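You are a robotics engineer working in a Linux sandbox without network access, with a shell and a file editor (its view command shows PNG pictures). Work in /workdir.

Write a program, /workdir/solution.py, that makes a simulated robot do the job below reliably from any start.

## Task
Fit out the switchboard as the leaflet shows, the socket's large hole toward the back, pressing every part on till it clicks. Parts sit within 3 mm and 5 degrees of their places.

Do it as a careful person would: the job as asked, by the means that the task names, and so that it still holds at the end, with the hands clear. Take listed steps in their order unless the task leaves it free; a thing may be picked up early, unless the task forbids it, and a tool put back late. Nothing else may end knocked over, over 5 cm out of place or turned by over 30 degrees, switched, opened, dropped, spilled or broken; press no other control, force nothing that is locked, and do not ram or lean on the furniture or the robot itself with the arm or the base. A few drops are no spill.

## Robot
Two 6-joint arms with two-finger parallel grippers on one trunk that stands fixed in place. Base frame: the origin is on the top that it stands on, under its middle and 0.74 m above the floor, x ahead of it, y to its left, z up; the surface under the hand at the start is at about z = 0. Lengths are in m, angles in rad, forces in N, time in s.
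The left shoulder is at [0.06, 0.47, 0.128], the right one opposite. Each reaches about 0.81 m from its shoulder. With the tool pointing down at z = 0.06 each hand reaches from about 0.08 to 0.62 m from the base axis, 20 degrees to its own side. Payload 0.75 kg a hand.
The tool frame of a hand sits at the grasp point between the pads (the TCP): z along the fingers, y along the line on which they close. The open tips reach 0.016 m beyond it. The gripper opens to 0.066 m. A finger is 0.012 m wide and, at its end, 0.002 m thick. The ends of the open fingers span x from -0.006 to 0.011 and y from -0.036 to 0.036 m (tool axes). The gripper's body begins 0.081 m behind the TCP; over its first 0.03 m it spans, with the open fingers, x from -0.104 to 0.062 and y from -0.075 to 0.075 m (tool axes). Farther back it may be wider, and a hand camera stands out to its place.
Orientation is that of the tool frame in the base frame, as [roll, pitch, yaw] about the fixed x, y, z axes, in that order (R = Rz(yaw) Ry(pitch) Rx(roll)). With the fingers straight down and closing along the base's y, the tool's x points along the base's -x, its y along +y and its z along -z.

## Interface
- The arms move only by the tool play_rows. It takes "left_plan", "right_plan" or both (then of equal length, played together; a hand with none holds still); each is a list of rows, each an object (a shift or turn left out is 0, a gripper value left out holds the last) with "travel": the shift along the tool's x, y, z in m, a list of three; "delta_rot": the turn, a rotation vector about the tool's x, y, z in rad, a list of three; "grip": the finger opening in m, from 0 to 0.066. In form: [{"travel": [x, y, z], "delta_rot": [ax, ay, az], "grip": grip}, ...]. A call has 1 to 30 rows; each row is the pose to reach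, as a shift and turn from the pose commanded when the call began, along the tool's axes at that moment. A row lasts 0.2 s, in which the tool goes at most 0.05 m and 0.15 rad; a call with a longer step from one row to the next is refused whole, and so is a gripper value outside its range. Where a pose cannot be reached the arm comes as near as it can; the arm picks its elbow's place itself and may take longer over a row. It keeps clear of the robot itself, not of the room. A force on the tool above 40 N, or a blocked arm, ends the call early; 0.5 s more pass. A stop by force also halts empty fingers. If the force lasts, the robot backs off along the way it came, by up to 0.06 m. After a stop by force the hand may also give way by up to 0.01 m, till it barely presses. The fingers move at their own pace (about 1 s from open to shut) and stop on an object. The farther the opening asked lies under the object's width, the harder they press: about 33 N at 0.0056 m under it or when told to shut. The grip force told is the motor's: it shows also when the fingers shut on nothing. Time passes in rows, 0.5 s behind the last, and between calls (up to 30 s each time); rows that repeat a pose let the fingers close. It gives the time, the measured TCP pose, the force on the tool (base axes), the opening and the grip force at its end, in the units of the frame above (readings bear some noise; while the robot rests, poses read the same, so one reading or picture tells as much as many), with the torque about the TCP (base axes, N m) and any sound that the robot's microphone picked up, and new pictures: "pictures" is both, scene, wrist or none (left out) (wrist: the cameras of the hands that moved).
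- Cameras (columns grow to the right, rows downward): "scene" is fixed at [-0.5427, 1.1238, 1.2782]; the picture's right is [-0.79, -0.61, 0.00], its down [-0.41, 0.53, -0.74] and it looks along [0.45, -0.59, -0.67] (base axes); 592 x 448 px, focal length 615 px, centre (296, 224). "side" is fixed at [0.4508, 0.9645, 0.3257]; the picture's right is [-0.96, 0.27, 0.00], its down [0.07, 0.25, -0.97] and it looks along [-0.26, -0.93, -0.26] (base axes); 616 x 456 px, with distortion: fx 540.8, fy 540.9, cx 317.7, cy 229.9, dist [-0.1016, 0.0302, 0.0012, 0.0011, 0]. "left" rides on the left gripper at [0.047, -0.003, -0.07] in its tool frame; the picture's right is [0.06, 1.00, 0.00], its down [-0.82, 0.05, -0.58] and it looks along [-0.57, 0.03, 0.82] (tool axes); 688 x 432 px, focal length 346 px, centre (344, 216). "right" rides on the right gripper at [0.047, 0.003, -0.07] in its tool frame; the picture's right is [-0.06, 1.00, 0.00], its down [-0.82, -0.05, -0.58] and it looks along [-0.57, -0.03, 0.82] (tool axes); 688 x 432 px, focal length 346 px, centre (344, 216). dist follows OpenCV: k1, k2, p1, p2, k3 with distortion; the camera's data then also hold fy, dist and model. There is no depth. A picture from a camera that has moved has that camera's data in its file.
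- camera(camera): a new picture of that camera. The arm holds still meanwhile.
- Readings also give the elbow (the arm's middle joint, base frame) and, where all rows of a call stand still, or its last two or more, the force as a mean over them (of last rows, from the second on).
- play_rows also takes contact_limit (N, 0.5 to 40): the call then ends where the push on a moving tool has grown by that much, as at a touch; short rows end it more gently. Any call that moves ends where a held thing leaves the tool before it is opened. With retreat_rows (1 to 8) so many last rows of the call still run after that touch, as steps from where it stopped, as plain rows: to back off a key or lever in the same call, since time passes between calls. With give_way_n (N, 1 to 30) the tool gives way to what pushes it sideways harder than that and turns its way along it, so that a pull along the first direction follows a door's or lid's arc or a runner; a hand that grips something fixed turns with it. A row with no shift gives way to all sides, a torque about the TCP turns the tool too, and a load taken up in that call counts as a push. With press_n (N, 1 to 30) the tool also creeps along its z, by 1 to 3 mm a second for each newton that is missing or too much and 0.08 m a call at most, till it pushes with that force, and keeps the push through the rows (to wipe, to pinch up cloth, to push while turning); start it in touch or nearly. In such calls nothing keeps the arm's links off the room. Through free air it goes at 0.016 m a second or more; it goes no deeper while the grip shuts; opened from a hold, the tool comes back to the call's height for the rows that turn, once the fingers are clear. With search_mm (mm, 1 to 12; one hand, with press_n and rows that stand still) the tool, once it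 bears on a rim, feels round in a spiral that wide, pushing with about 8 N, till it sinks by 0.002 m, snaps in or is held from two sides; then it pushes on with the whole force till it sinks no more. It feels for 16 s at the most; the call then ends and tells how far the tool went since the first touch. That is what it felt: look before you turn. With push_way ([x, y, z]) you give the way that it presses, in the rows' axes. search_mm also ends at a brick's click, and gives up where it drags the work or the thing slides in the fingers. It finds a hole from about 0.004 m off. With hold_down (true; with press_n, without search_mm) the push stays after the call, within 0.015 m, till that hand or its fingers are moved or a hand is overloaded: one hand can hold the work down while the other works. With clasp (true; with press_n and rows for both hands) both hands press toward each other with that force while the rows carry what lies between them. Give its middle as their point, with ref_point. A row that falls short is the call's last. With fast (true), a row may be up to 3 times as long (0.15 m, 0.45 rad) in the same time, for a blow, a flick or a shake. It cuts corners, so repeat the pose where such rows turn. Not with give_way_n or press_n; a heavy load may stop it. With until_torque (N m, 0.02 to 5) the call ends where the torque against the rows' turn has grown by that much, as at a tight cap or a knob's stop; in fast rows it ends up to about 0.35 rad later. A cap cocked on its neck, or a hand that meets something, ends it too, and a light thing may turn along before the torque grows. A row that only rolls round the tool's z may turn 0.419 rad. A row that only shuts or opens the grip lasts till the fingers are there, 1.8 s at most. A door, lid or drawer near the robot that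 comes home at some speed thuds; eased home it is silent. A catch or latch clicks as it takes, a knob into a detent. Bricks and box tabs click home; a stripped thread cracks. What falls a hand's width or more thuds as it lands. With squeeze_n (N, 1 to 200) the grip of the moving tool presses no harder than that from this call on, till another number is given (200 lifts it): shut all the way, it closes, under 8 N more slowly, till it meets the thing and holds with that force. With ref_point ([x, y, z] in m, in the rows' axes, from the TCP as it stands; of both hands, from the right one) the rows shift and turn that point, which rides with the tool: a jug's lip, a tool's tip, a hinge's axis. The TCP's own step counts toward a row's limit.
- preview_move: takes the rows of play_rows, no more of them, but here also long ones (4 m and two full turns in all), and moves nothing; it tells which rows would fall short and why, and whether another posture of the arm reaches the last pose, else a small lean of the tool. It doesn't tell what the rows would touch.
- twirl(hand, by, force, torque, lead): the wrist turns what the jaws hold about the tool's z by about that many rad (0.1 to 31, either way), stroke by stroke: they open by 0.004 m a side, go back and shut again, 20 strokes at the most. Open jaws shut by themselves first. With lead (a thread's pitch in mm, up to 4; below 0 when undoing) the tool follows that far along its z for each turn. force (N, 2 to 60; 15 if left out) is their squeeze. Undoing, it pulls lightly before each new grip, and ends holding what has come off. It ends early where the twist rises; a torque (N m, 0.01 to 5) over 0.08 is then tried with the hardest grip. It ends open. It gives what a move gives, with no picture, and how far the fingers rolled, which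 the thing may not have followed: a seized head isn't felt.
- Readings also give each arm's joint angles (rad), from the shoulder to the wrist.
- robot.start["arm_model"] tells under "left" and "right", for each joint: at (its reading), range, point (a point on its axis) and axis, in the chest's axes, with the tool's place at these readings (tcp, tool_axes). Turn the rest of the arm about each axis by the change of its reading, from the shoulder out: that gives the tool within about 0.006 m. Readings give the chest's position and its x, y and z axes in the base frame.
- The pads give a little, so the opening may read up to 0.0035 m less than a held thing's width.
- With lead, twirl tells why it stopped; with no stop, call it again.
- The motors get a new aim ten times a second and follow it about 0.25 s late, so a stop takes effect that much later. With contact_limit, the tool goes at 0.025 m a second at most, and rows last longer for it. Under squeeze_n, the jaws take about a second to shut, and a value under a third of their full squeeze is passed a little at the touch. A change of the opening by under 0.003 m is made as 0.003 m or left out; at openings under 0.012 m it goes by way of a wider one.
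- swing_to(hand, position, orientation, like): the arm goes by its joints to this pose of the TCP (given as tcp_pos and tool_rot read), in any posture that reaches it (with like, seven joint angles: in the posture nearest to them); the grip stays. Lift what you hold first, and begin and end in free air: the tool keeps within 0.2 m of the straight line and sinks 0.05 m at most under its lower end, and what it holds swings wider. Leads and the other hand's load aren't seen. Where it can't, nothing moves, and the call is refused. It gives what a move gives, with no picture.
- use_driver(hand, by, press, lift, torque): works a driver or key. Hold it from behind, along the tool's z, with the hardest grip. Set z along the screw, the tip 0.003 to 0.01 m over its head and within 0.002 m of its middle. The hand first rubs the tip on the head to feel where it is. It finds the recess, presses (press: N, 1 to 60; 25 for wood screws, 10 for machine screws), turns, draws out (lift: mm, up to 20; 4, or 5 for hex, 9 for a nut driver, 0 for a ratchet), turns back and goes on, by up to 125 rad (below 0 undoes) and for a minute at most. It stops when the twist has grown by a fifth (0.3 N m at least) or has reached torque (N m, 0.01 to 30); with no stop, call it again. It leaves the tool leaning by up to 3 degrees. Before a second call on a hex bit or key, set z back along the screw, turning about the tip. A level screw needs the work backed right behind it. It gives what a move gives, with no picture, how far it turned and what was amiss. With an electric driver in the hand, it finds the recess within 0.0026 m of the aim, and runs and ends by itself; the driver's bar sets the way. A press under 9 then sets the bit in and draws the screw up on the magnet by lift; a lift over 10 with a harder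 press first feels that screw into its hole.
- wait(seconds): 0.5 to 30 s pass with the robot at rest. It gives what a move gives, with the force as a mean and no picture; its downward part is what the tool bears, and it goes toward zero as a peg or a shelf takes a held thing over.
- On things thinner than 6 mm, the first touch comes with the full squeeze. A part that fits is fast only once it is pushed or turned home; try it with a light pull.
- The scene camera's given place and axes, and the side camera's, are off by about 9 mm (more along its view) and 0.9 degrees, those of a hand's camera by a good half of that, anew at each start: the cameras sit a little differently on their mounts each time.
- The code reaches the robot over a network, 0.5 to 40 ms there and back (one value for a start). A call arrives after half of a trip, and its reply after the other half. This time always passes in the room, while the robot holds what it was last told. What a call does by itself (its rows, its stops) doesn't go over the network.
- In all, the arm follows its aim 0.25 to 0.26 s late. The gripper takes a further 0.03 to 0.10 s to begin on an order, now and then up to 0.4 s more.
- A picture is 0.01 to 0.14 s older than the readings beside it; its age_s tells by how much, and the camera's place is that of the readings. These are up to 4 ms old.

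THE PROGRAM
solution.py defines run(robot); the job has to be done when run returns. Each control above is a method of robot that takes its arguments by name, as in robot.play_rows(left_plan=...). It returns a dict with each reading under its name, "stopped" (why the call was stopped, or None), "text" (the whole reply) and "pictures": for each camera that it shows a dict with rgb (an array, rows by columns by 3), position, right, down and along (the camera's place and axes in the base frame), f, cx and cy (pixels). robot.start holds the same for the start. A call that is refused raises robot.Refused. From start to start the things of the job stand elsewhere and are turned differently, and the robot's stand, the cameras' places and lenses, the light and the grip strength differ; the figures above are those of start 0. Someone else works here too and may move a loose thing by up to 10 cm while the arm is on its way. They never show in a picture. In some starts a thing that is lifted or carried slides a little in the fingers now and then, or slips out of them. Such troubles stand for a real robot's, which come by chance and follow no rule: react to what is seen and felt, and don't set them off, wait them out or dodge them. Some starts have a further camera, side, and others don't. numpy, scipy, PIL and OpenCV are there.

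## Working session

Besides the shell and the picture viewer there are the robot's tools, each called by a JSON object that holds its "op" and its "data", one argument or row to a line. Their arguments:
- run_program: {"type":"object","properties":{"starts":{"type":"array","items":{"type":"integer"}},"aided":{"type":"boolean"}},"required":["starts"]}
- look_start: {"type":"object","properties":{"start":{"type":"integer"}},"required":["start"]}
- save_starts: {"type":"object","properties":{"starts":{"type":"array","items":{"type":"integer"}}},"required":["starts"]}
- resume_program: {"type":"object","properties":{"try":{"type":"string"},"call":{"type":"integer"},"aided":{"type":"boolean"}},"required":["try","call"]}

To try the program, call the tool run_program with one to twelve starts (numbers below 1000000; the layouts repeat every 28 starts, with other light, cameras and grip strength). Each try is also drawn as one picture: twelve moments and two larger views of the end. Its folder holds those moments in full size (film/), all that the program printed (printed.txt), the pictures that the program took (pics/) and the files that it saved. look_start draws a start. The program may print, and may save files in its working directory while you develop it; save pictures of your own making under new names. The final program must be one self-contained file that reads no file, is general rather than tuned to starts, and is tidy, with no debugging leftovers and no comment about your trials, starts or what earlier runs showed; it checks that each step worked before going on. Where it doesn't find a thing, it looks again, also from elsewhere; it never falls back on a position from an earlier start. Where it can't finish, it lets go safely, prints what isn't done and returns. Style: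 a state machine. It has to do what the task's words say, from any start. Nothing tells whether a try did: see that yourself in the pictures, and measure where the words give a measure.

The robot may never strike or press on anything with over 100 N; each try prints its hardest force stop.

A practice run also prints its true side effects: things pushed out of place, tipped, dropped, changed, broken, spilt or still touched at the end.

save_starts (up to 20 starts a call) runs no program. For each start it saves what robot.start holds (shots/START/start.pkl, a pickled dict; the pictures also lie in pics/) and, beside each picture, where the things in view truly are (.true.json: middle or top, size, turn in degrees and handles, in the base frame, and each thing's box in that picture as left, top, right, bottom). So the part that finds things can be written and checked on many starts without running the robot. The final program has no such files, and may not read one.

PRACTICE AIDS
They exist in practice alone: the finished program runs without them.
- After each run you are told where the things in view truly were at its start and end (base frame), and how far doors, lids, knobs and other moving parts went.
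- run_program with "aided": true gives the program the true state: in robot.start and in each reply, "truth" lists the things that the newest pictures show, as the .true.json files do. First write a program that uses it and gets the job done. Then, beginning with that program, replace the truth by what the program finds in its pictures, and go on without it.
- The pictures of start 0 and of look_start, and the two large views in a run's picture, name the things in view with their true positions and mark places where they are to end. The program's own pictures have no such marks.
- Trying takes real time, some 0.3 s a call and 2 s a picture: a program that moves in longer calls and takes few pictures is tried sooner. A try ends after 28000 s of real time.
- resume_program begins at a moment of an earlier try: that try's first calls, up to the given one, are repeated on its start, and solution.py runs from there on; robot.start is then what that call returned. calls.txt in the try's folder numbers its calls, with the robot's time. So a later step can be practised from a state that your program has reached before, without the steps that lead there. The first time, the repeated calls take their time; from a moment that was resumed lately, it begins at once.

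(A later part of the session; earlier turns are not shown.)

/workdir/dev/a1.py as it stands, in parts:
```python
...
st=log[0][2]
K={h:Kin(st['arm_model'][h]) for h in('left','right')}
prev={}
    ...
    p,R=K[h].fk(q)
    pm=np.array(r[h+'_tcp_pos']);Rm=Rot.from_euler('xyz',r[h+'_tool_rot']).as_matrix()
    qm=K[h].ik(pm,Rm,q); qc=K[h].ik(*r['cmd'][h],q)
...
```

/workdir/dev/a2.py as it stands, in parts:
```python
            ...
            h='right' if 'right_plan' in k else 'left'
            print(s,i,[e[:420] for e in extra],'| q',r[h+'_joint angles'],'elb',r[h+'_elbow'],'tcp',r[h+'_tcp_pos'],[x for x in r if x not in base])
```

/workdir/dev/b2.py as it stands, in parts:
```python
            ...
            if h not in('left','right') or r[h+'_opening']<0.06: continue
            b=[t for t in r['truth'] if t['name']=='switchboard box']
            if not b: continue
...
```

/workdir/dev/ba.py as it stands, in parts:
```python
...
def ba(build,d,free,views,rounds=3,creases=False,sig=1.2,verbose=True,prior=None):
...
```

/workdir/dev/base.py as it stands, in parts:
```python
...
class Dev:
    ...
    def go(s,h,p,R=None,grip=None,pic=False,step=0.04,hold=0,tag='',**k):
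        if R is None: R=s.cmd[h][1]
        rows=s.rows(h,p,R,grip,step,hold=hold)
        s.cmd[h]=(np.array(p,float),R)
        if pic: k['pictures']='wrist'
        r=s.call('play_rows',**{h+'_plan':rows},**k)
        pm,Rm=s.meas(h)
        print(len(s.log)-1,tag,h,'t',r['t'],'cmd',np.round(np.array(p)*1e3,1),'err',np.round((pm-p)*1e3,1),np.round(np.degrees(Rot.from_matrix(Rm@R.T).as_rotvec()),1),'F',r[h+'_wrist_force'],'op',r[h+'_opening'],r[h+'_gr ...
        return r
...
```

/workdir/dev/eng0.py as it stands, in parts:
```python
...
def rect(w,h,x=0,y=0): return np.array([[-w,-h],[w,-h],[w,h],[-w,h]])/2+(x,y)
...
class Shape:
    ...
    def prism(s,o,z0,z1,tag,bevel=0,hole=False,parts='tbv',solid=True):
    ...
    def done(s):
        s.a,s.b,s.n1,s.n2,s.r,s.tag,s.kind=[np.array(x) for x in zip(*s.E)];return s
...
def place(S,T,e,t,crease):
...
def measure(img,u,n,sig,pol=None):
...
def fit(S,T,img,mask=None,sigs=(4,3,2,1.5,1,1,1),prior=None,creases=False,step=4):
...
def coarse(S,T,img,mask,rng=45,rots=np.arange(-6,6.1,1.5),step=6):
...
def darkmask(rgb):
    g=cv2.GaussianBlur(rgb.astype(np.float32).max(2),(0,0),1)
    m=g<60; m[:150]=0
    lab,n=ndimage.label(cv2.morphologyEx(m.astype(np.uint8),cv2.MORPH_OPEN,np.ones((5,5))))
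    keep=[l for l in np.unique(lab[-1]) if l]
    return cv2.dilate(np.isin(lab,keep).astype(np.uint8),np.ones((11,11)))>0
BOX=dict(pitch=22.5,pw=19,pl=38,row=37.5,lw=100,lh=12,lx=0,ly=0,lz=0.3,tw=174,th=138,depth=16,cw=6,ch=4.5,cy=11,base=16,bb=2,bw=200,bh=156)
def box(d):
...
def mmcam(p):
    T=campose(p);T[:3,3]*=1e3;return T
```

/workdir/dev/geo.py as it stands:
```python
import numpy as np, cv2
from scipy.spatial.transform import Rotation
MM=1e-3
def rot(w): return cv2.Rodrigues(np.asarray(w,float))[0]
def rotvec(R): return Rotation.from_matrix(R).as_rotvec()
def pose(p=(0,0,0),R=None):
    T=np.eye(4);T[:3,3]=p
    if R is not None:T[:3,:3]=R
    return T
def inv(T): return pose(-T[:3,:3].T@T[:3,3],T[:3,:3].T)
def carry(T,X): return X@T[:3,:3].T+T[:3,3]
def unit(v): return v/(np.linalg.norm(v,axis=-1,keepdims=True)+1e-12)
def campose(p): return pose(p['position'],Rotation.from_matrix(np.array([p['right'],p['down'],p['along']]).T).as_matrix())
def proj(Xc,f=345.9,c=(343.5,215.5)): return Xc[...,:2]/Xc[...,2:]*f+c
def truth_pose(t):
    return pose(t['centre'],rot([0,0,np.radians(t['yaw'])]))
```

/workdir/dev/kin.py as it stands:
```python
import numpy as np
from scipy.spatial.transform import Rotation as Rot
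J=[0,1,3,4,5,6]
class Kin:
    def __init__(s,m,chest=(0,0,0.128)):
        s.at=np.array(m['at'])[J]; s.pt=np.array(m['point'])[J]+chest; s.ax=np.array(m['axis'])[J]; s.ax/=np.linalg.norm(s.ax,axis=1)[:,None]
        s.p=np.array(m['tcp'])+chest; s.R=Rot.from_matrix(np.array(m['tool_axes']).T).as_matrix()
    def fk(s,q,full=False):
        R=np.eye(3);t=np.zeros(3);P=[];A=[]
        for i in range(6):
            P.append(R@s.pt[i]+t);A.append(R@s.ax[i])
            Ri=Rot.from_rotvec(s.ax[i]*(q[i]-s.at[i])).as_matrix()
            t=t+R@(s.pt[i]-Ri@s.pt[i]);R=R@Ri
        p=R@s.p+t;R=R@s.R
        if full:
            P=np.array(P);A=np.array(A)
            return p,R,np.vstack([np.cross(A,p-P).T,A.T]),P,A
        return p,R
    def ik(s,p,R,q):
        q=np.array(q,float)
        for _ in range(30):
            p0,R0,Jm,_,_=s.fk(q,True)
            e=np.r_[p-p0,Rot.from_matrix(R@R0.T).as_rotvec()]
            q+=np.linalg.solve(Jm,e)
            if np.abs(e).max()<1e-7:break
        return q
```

View /tmp/a.png

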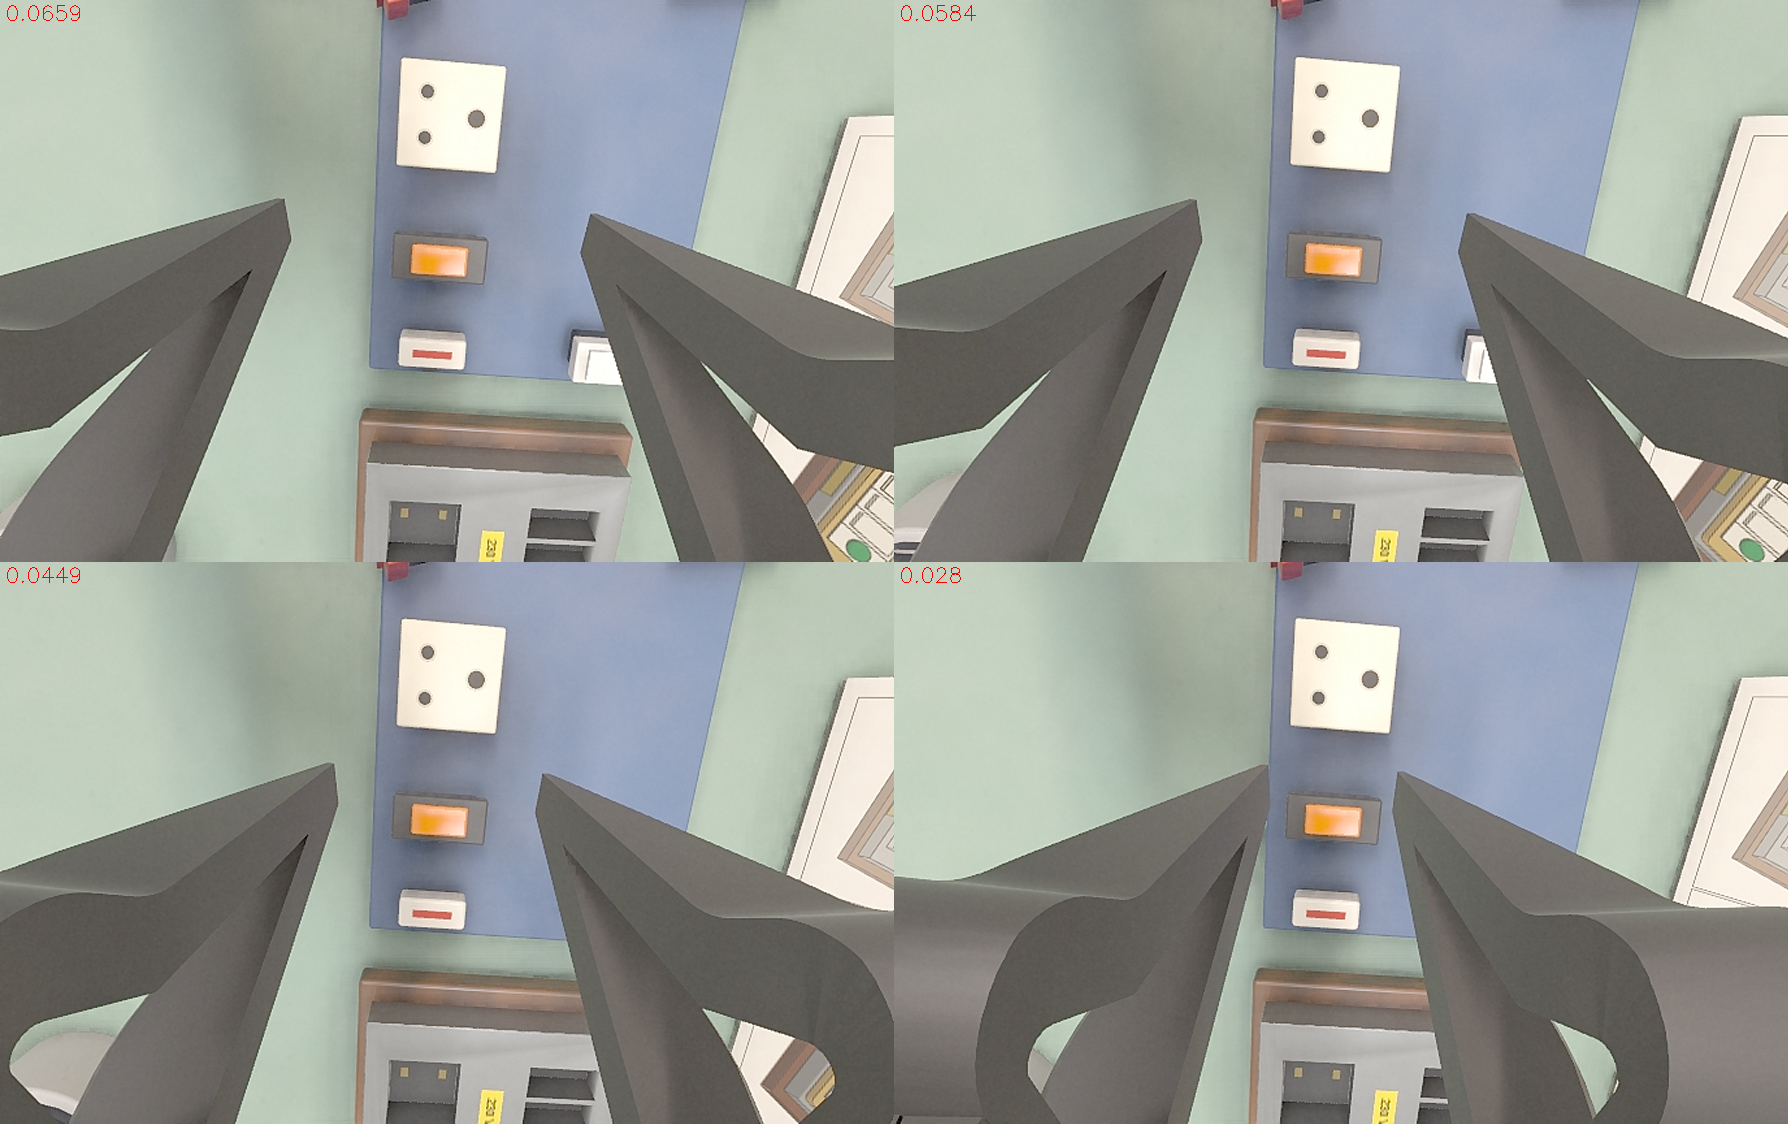

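```bash
cd /workdir && cat > dev/f2.py <<'E'
from eng0 import *
import pickle,glob
from scipy.optimize import least_squares
np.set_printoptions(suppress=True,linewidth=200,precision=2)
def nominal(h):
    s=1 if h=='left' else -1
    al=unit(np.array([-0.574,0.0345*s,0.818]));r=np.array([0.06*s,0.998,0]);r=unit(r-al*(r@al))
    return pose([47.3,-3*s,-69.5],np.array([r,np.cross(al,r),al]).T)
# params: A(x,y,z) B(x,y,z) A'(x,y) at z=16 ,C(x,y) at z=-20, D(x,y) at z=-40
def lines(P,o):
    out=[]
    for s in(-1,1):
        f=lambda x,y,z:np.array([x,s*(y+o/2),z])
        A=f(*P[0:3]);B=f(*P[3:6]);out+=[(A,B),(f(P[6],P[7],16),f(P[8],P[9],-20)),(B,f(P[10],P[11],-40))]
    return out
def lres(T,a,b,u):
    pa,pb=proj(carry(T,np.array([a,b])));d=unit(pb-pa);return (u-pa)@np.array([-d[1],d[0]])
man={65.9:[[(283,199),(291,240)],[(277,198),(0,275)],[(291,240),(163,561)],[(591,214),(580,252)],[(597,214),(893,331)],[(580,252),(681,561)]],
     44.9:[[(333,202),(338,242)],[(328,202),(0,308)],[(338,242),(237,561)],[(542,212),(535,250)],[(548,212),(820,329)],[(535,250),(602,561)]],
     28.:[[(372,204),(375,243)],[(367,204),(110,311)],[(375,243),(296,561)],[(503,211),(498,249)],[(508,211),(760,337)],[(498,249),(543,561)]]}
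P0=np.array([6,0,16,-6,0,16,6,2,15,18,-15,3.])
def mount(h,x): return nominal(h)@pose(x[:3],rot(np.radians(x[3:])))
def r0(x):
    T=inv(mount('left',x[12:]))
    return np.concatenate([lres(T,a,b,(np.array(u)+.5)/1.3-.5) for o,U in man.items() for (a,b),u in zip(lines(x[:12],o),U)]+[x[12:15]/2,x[15:]/.3,(x[:12]-P0)/10])
x=least_squares(r0,np.r_[P0,np.zeros(6)]).x;print(x);P=x[:12]
groups=[]
for f in sorted(glob.glob('runs/005*/log.pkl')):
    log=pickle.load(open(f,'rb'))
    for h in('left','right'): groups.append((h,[(log[i][2][h+'_opening']*1e3,log[i][2]['pictures'][h]['rgb']) for i in(3,4,5,6,7,9,10)]))
for s in range(30):
    st=pickle.load(open(f'shots/{s}/start.pkl','rb'))
    for h in('left','right'): groups.append((h,[(st[h+'_opening']*1e3,st['pictures'][h]['rgb'])]))
def meas(h,m,P,o,rgb,sig):
    T=inv(mount(h,m));img=rgb.astype(np.float32);out=[]
    for k,(a,b) in enumerate(lines(P,o)):
        t=np.linspace(.15,.85,8) if k%3==0 else np.linspace(.08,.95,30)
        u=proj(carry(T,a+(b-a)*t[:,None]));d=unit(u[-1]-u[0]);n=np.array([-d[1],d[0]])*[-1,1,-1,1,-1,1][k]*-1
        u=u[(u[:,0]>3)&(u[:,0]<684)&(u[:,1]<428)]
        cen=proj(carry(T,np.array([0,(-1 if k<3 else 1)*(o/2+8),-5])))
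        n=n*np.sign((u[0]-cen)@n)
        N=np.tile(n,(len(u),1));off,w=measure(img,u,N,sig,np.ones((len(u),3))/3**.5)
        out.append((u+off[:,None]*N,w))
    return out
def gres(h,m,P,obs):
    T=inv(mount(h,m))
    return np.concatenate([lres(T,a,b,u)*w for o,M in obs for (a,b),(u,w) in zip(lines(P,o),M)]+[m[:3]/2.5*.5,m[3:]/.3*.5])
def coarse_m(h,o,rgb):
    g=cv2.GaussianBlur(rgb.max(2),(0,0),1)<55;best=(-1,)
    for dx in np.arange(-8,8.1,1):
      for dy in np.arange(-8,8.1,1):
       for dz in (-6,-3,0,3,6):
        m=np.array([dx,dy,dz,0,0,0.]);T=inv(mount(h,m));sc=0
        u=proj(carry(T,PT[round(o)]));ok=(u[:,0]>5)&(u[:,0]<682)&(u[:,1]<425)
        a=(u[ok]-3*NN[h][ok]).astype(int);b=(u[ok]+3*NN[h][ok]).astype(int)
        sc=(g[a[:,1],a[:,0]]&~g[b[:,1],b[:,0]]).sum()
        if sc>best[0]:best=(sc,m)
    return best[1]
PT={66:np.vstack([a+(b-a)*np.linspace(.1,.8,10)[:,None] for a,b in lines(P,66)])};PT[65]=PT[66];NN={}
for h in('left','right'):
    T=inv(nominal(h));N=[]
    for k,(a,b) in enumerate(lines(P,66)):
        u=proj(carry(T,np.array([a,b])));d=unit(u[1]-u[0]);n=np.array([-d[1],d[0]]);cen=proj(carry(T,np.array([0,(-1 if k<3 else 1)*41,-5])))
        N+=[n*np.sign((u[0]-cen)@n)]*10
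    NN[h]=np.array(N)
Ms=[coarse_m(h,*v[0]) for h,v in groups]
for sig in(6,3,2,1.5,1,1):
    O=[[(o,meas(h,m,P,o,rgb,sig)) for o,rgb in v] for (h,v),m in zip(groups,Ms)]
    H=np.zeros((12,12));g=np.zeros(12);loc=[]
    for i,((h,v),obs) in enumerate(zip(groups,O)):
        s=least_squares(lambda m:gres(h,m,P,obs),Ms[i],loss='cauchy',f_scale=sig*.6);Ms[i]=s.x
        r=gres(h,s.x,P,obs);w=1/(1+(r/(sig*.6))**2);w[-6:]=1
        Jm=np.array([(gres(h,s.x+1e-3*e,P,obs)-r)/1e-3 for e in np.eye(6)]).T
        Jp=np.array([(gres(h,s.x,P+1e-3*e,obs)-r)/1e-3 for e in np.eye(12)]).T
        A=Jm.T@(Jm*w[:,None]);B=Jm.T@(Jp*w[:,None]);H+=Jp.T@(Jp*w[:,None])-B.T@np.linalg.solve(A,B);g+=Jp.T@(w*r)-B.T@np.linalg.solve(A,Jm.T@(w*r))
        loc.append((A,B,np.median(np.abs(r))))
    dP=-np.linalg.solve(H+np.eye(12)*.05,g);P=P+dP
    for i,(A,B,_) in enumerate(loc): Ms[i]=Ms[i]-np.linalg.solve(A,B@dP)
    print(sig,P,np.median([l[2] for l in loc]),np.max([l[2] for l in loc]))
Ms=np.array(Ms);print(Ms[:12]);print([ (s,Ms[12+2*s],Ms[13+2*s]) for s in (0,15,21)]);print(Ms[12:].mean(0),Ms[12:].std(0),np.abs(Ms).max(0))
pickle.dump((P,Ms),open('/tmp/fing.pkl','wb'))
E
time python3 dev/f2.py
```

```text
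[  6.1    0.04  18.21  -5.12   0.02  18.71   6.4   -0.45  14.61  12.94 -20.89   3.21   2.45   0.05  -0.15  -0.    -0.21   0.32]
6 [  6.02  -0.34  16.45  -1.79  -0.21  16.78   8.34   1.66  15.88  16.54 -21.43   5.05] 0.1917350265412996 1.0040319758472258
3 [  6.03  -0.23  16.6   -1.67  -0.18  16.79   8.35   2.08  15.66  17.64 -22.18   5.55] 0.06955532755316002 0.5178831833183193
2 [  6.03  -0.19  16.68  -1.64  -0.17  16.79   8.34   2.13  15.58  17.88 -22.32   5.63] 0.05294205752443587 0.37692875370123846
1.5 [  6.03  -0.16  16.74  -1.62  -0.17  16.78   8.33   2.14  15.57  17.9  -22.34   5.65] 0.04851136415191562 0.18905319219257108
1 [  6.03  -0.12  16.82  -1.61  -0.16  16.78   8.32   2.18  15.56  17.91 -22.37   5.66] 0.04606436332803255 0.1132730310510049
1 [  6.03  -0.11  16.84  -1.6   -0.17  16.77   8.32   2.18  15.56  17.92 -22.38   5.67] 0.04461803371833686 0.10768280376264228
[[ 0.92 -1.59 -8.21  0.05  0.19 -0.59]
 [ 1.19 -5.11 -6.48  0.82 -0.3   0.06]
 [ 1.62 -1.34 -3.39  0.17  0.32  0.45]
 [-1.24 -4.51 -1.74  0.22  0.06 -0.05]
 [ 0.96  1.6   3.47  0.14  0.05 -0.04]
 [ 4.02  4.08 -2.54 -0.53 -0.34 -0.04]
 [-2.18 -4.31  8.13  0.55 -0.34 -0.13]
 [-3.68 -2.19  2.43 -0.02  0.16 -0.15]
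 [ 4.3   0.29  2.11 -0.02  0.73 -0.66]
 [ 2.16  0.02 -4.41 -0.13 -0.37  0.15]
 [-2.9  -4.09 -1.72 -0.14 -1.84  1.48]
 [-5.14 -1.14 11.11 -0.14  0.36  0.32]]
[(0, array([ 0.72, -1.66, -8.19,  0.02,  0.28, -0.61]), array([ 1.3 , -5.11, -6.44,  0.83, -0.36,  0.05])), (15, array([ 1.55, -1.38, -3.33,  0.16,  0.34,  0.44]), array([-1.12, -4.54, -1.68,  0.22, -0.01, -0.05])), (21, array([ 0.92,  1.57,  3.54,  0.15,  0.07, -0.04]), array([ 4.08,  4.03, -2.49, -0.56, -0.37, -0.05]))]
[-0.77  0.28 -0.   -0.03 -0.08  0.01] [3.6  3.45 4.69 0.29 0.44 0.32] [ 9.72  8.67 11.11  0.83  1.84  1.48]
real	0m15.288s
user	0m15.198s
sys	0m0.259s
```

```bash
cd /workdir
cat > dev/k1.py <<'E'
from eng0 import *
from kin import Kin,J
import pickle,glob
from scipy.optimize import least_squares
np.set_printoptions(suppress=True,linewidth=200,precision=2)
P,Ms=pickle.load(open('/tmp/fing.pkl','rb'))
def nominal(h):
    s=1 if h=='left' else -1
    al=unit(np.array([-0.574,0.0345*s,0.818]));r=np.array([0.06*s,0.998,0]);r=unit(r-al*(r@al))
    return pose([47.3,-3*s,-69.5],np.array([r,np.cross(al,r),al]).T)
def mount(h,x): return nominal(h)@pose(x[:3],rot(np.radians(x[3:])))
B={**BOX,'pw': 19.23, 'pl': 38.06, 'row': 37.92, 'lw': 99.8, 'lh': 11.78, 'lz': 0.32, 'tw': 175.02, 'th': 138.78, 'base': 17, 'bb': 2.5, 'bw': 199.4, 'bh': 155.5}
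S=box(B);BD=Shape().prism(rect(270,170),-6,0,'board',bevel=1,parts='tv').done()
import eng0
op=eng0.polarity
def pol(S,e):
    p=op(S,e);p[S.tag[e]=='board']=(.5,.85,-.1);return p
eng0.polarity=pol
out=[]
for gi,f in enumerate(sorted(glob.glob('runs/005*/log.pkl'))):
    log=pickle.load(open(f,'rb'));st=log[0][2]
    b=[t for t in st['truth'] if t['name']=='switchboard box'][0]
    W=pose(np.array(b['centre'])*1e3+(0,0,19),rot([0,0,np.radians(b['yaw'])]))
    for hi,h in enumerate(('left','right')):
        K=Kin(st['arm_model'][h]);M=mount(h,Ms[2*gi+hi]);obs=[]
        for i,(n,k,r) in enumerate(log):
            if i==0 or h not in r.get('pictures',{}) or r[h+'_opening']<0.06 or (f.find('21')>0 and i>54): continue
            p=r['pictures'][h];q=np.array(r[h+'_joint angles'])[J]
            Tt=mmcam(p)@inv(nominal(h));qc=K.ik(Tt[:3,3]/1e3,Tt[:3,:3],q)
            qt=K.ik(np.array(r[h+'_tcp_pos']),Rotation.from_euler('xyz',r[h+'_tool_rot']).as_matrix(),q)
            C=Tt@M;img=p['rgb'].astype(np.float32);m=darkmask(p['rgb'])
            for name,Sh,Wo in(('box',S,W),('board',BD,W@pose([-260 if h=='left' else 260,10,-32]))):
                T=inv(C)@Wo;u=proj(T[:3,3])
                if not(T[2,3]>0 and 100<u[0]<590 and -20<u[1]<340) or np.linalg.norm(T[:3,3])>(290 if name=='box' else 450): continue
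                if name=='board' and T[2,3]<200: continue
                T1=coarse(Sh,T,img,m,rng=35,step=6 if name=='box' else 8)
                T2,info=fit(Sh,T1,img,m,sigs=(6,5,4,3,2,1.5,1,1,1))
                if info and info['good']>(0.75 if name=='box' else 0.6):
                    g=info['w']*(np.abs(info['r'])<0.8)>.5
                    X=place(Sh,T2,info['e'],info['t'],info['cr'])[0]
                    obs.append(dict(i=i,name=name,T=T2,W=Wo,q=q,qc=qc,qt=qt,X=X[g],tgt=info['tgt'][g],n=info['n'][g],F=r[h+'_wrist_force']))
        print(f,h,[(o['i'],o['name'][2]) for o in obs]);out.append((f,h,K,M,obs))
pickle.dump(out,open('/tmp/kobs.pkl','wb'))
E
time python3 dev/k1.py
cat > dev/k2.py <<'E'
from eng0 import *
from kin import Kin,J
import pickle
from scipy.optimize import least_squares
np.set_printoptions(suppress=True,linewidth=200,precision=2)
D=pickle.load(open('/tmp/kobs.pkl','rb'))
def grav(K,q):
    p,R,Jm,Pt,A=K.fk(q,True)
    # lever (m) of upper arm, forearm, hand about each joint
    cs=[((Pt[1]+Pt[2])/2,0.8,2),((Pt[2]+Pt[4])/2,0.7,3),(Pt[4]+(p-Pt[4])*.45,0.7,6)]
    return np.array([sum(m*np.cross(c-Pt[j],[0,0,-9.81])@A[j] for c,m,l in cs if j<l) for j in range(6)])
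for key in('qt','qc'):
  for mode in(0,1):
    print('==',key,mode);allr=[]
    for f,h,K,M,obs in D:
        obs=[o for o in obs if o['name']=='box']
        if len(obs)<5: continue
        G=[grav(K,o[key]) for o in obs]
        def err(x):
            E=[]
            for o,g in zip(obs,G):
                q=o[key]+x[:6]*1e-3+mode*np.r_[0,x[6:8],x[8],x[8],0]*g*1e-3
                p,R=K.fk(q);T=pose(p*1e3,R)@M@o['T'];Wo=pose(np.r_[x[9:11],0])@o['W']
                E.append(np.r_[T[:3,3]-Wo[:3,3],np.degrees(rotvec(T[:3,:3]@Wo[:3,:3].T))])
            return np.array(E)
        s=least_squares(lambda x:np.r_[(err(x)*[1,1,1,4,4,4]).ravel(),x[:6]/40,x[6:9]/20,x[9:]/.5],np.zeros(11))
        E=err(s.x);allr.append(E);print(f[9:16],h[0],len(obs),s.x[:9].round(0),'rms',E.std(0))
    print(np.vstack(allr).std(0))
E
python3 dev/k2.py
```

```text
runs/005_start0/log.pkl left [(2, 'a'), (3, 'a'), (5, 'a'), (12, 'x'), (13, 'x'), (14, 'x'), (15, 'x'), (16, 'x'), (17, 'x'), (18, 'x'), (20, 'a')]
runs/005_start0/log.pkl right [(3, 'a'), (5, 'a'), (33, 'x'), (34, 'x'), (35, 'x'), (36, 'x'), (39, 'x')]/workdir/dev/eng0.py:118: RuntimeWarning: Mean of empty slice.
  c=u.mean(0);best=(-1e9,)
numpy/_core/_methods.py:136: RuntimeWarning: invalid value encountered in divide
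  ret = um.true_divide(
Traceback (most recent call last):
  File "/workdir/dev/k1.py", line 36, in <module>
    T1=coarse(Sh,T,img,m,rng=35,step=6 if name=='box' else 8)
  File "/workdir/dev/eng0.py", line 125, in coarse
    k=np.unravel_index(acc.argmax(),acc.shape)
                       ^^^^^^^^^^
AttributeError: 'int' object has no attribute 'argmax'

real	0m4.311s
user	0m4.254s
sys	0m0.251s
Traceback (most recent call last):
  File "/workdir/dev/k2.py", line 6, in <module>
    D=pickle.load(open('/tmp/kobs.pkl','rb'))
                  ~~~~^^^^^^^^^^^^^^^^^^^^^^
FileNotFoundError: [Errno 2] No such file or directory: '/tmp/kobs.pkl'
```

```bash
cd /workdir; ls dev runs; wc -l dev/*.py
```

```text
dev:
a1.py
a2.py
b1.py
b2.py
b3.py
ba.py
base.py
e1.py
e2.py
eng0.py
f1.py
f2.py
geo.py
k1.py
k2.py
kin.py
mont.py
rect.py

runs:
003_start20
004_start20
005_start0
005_start15
005_start21
005_start23
005_start3
005_start7
   15 dev/a1.py
   12 dev/a2.py
   26 dev/b1.py
   24 dev/b2.py
    9 dev/b3.py
   21 dev/ba.py
   43 dev/base.py
   35 dev/e1.py
   38 dev/e2.py
  154 dev/eng0.py
   10 dev/f1.py
   81 dev/f2.py
   16 dev/geo.py
   43 dev/k1.py
   28 dev/k2.py
   26 dev/kin.py
   14 dev/mont.py
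   13 dev/rect.py
  608 total
```

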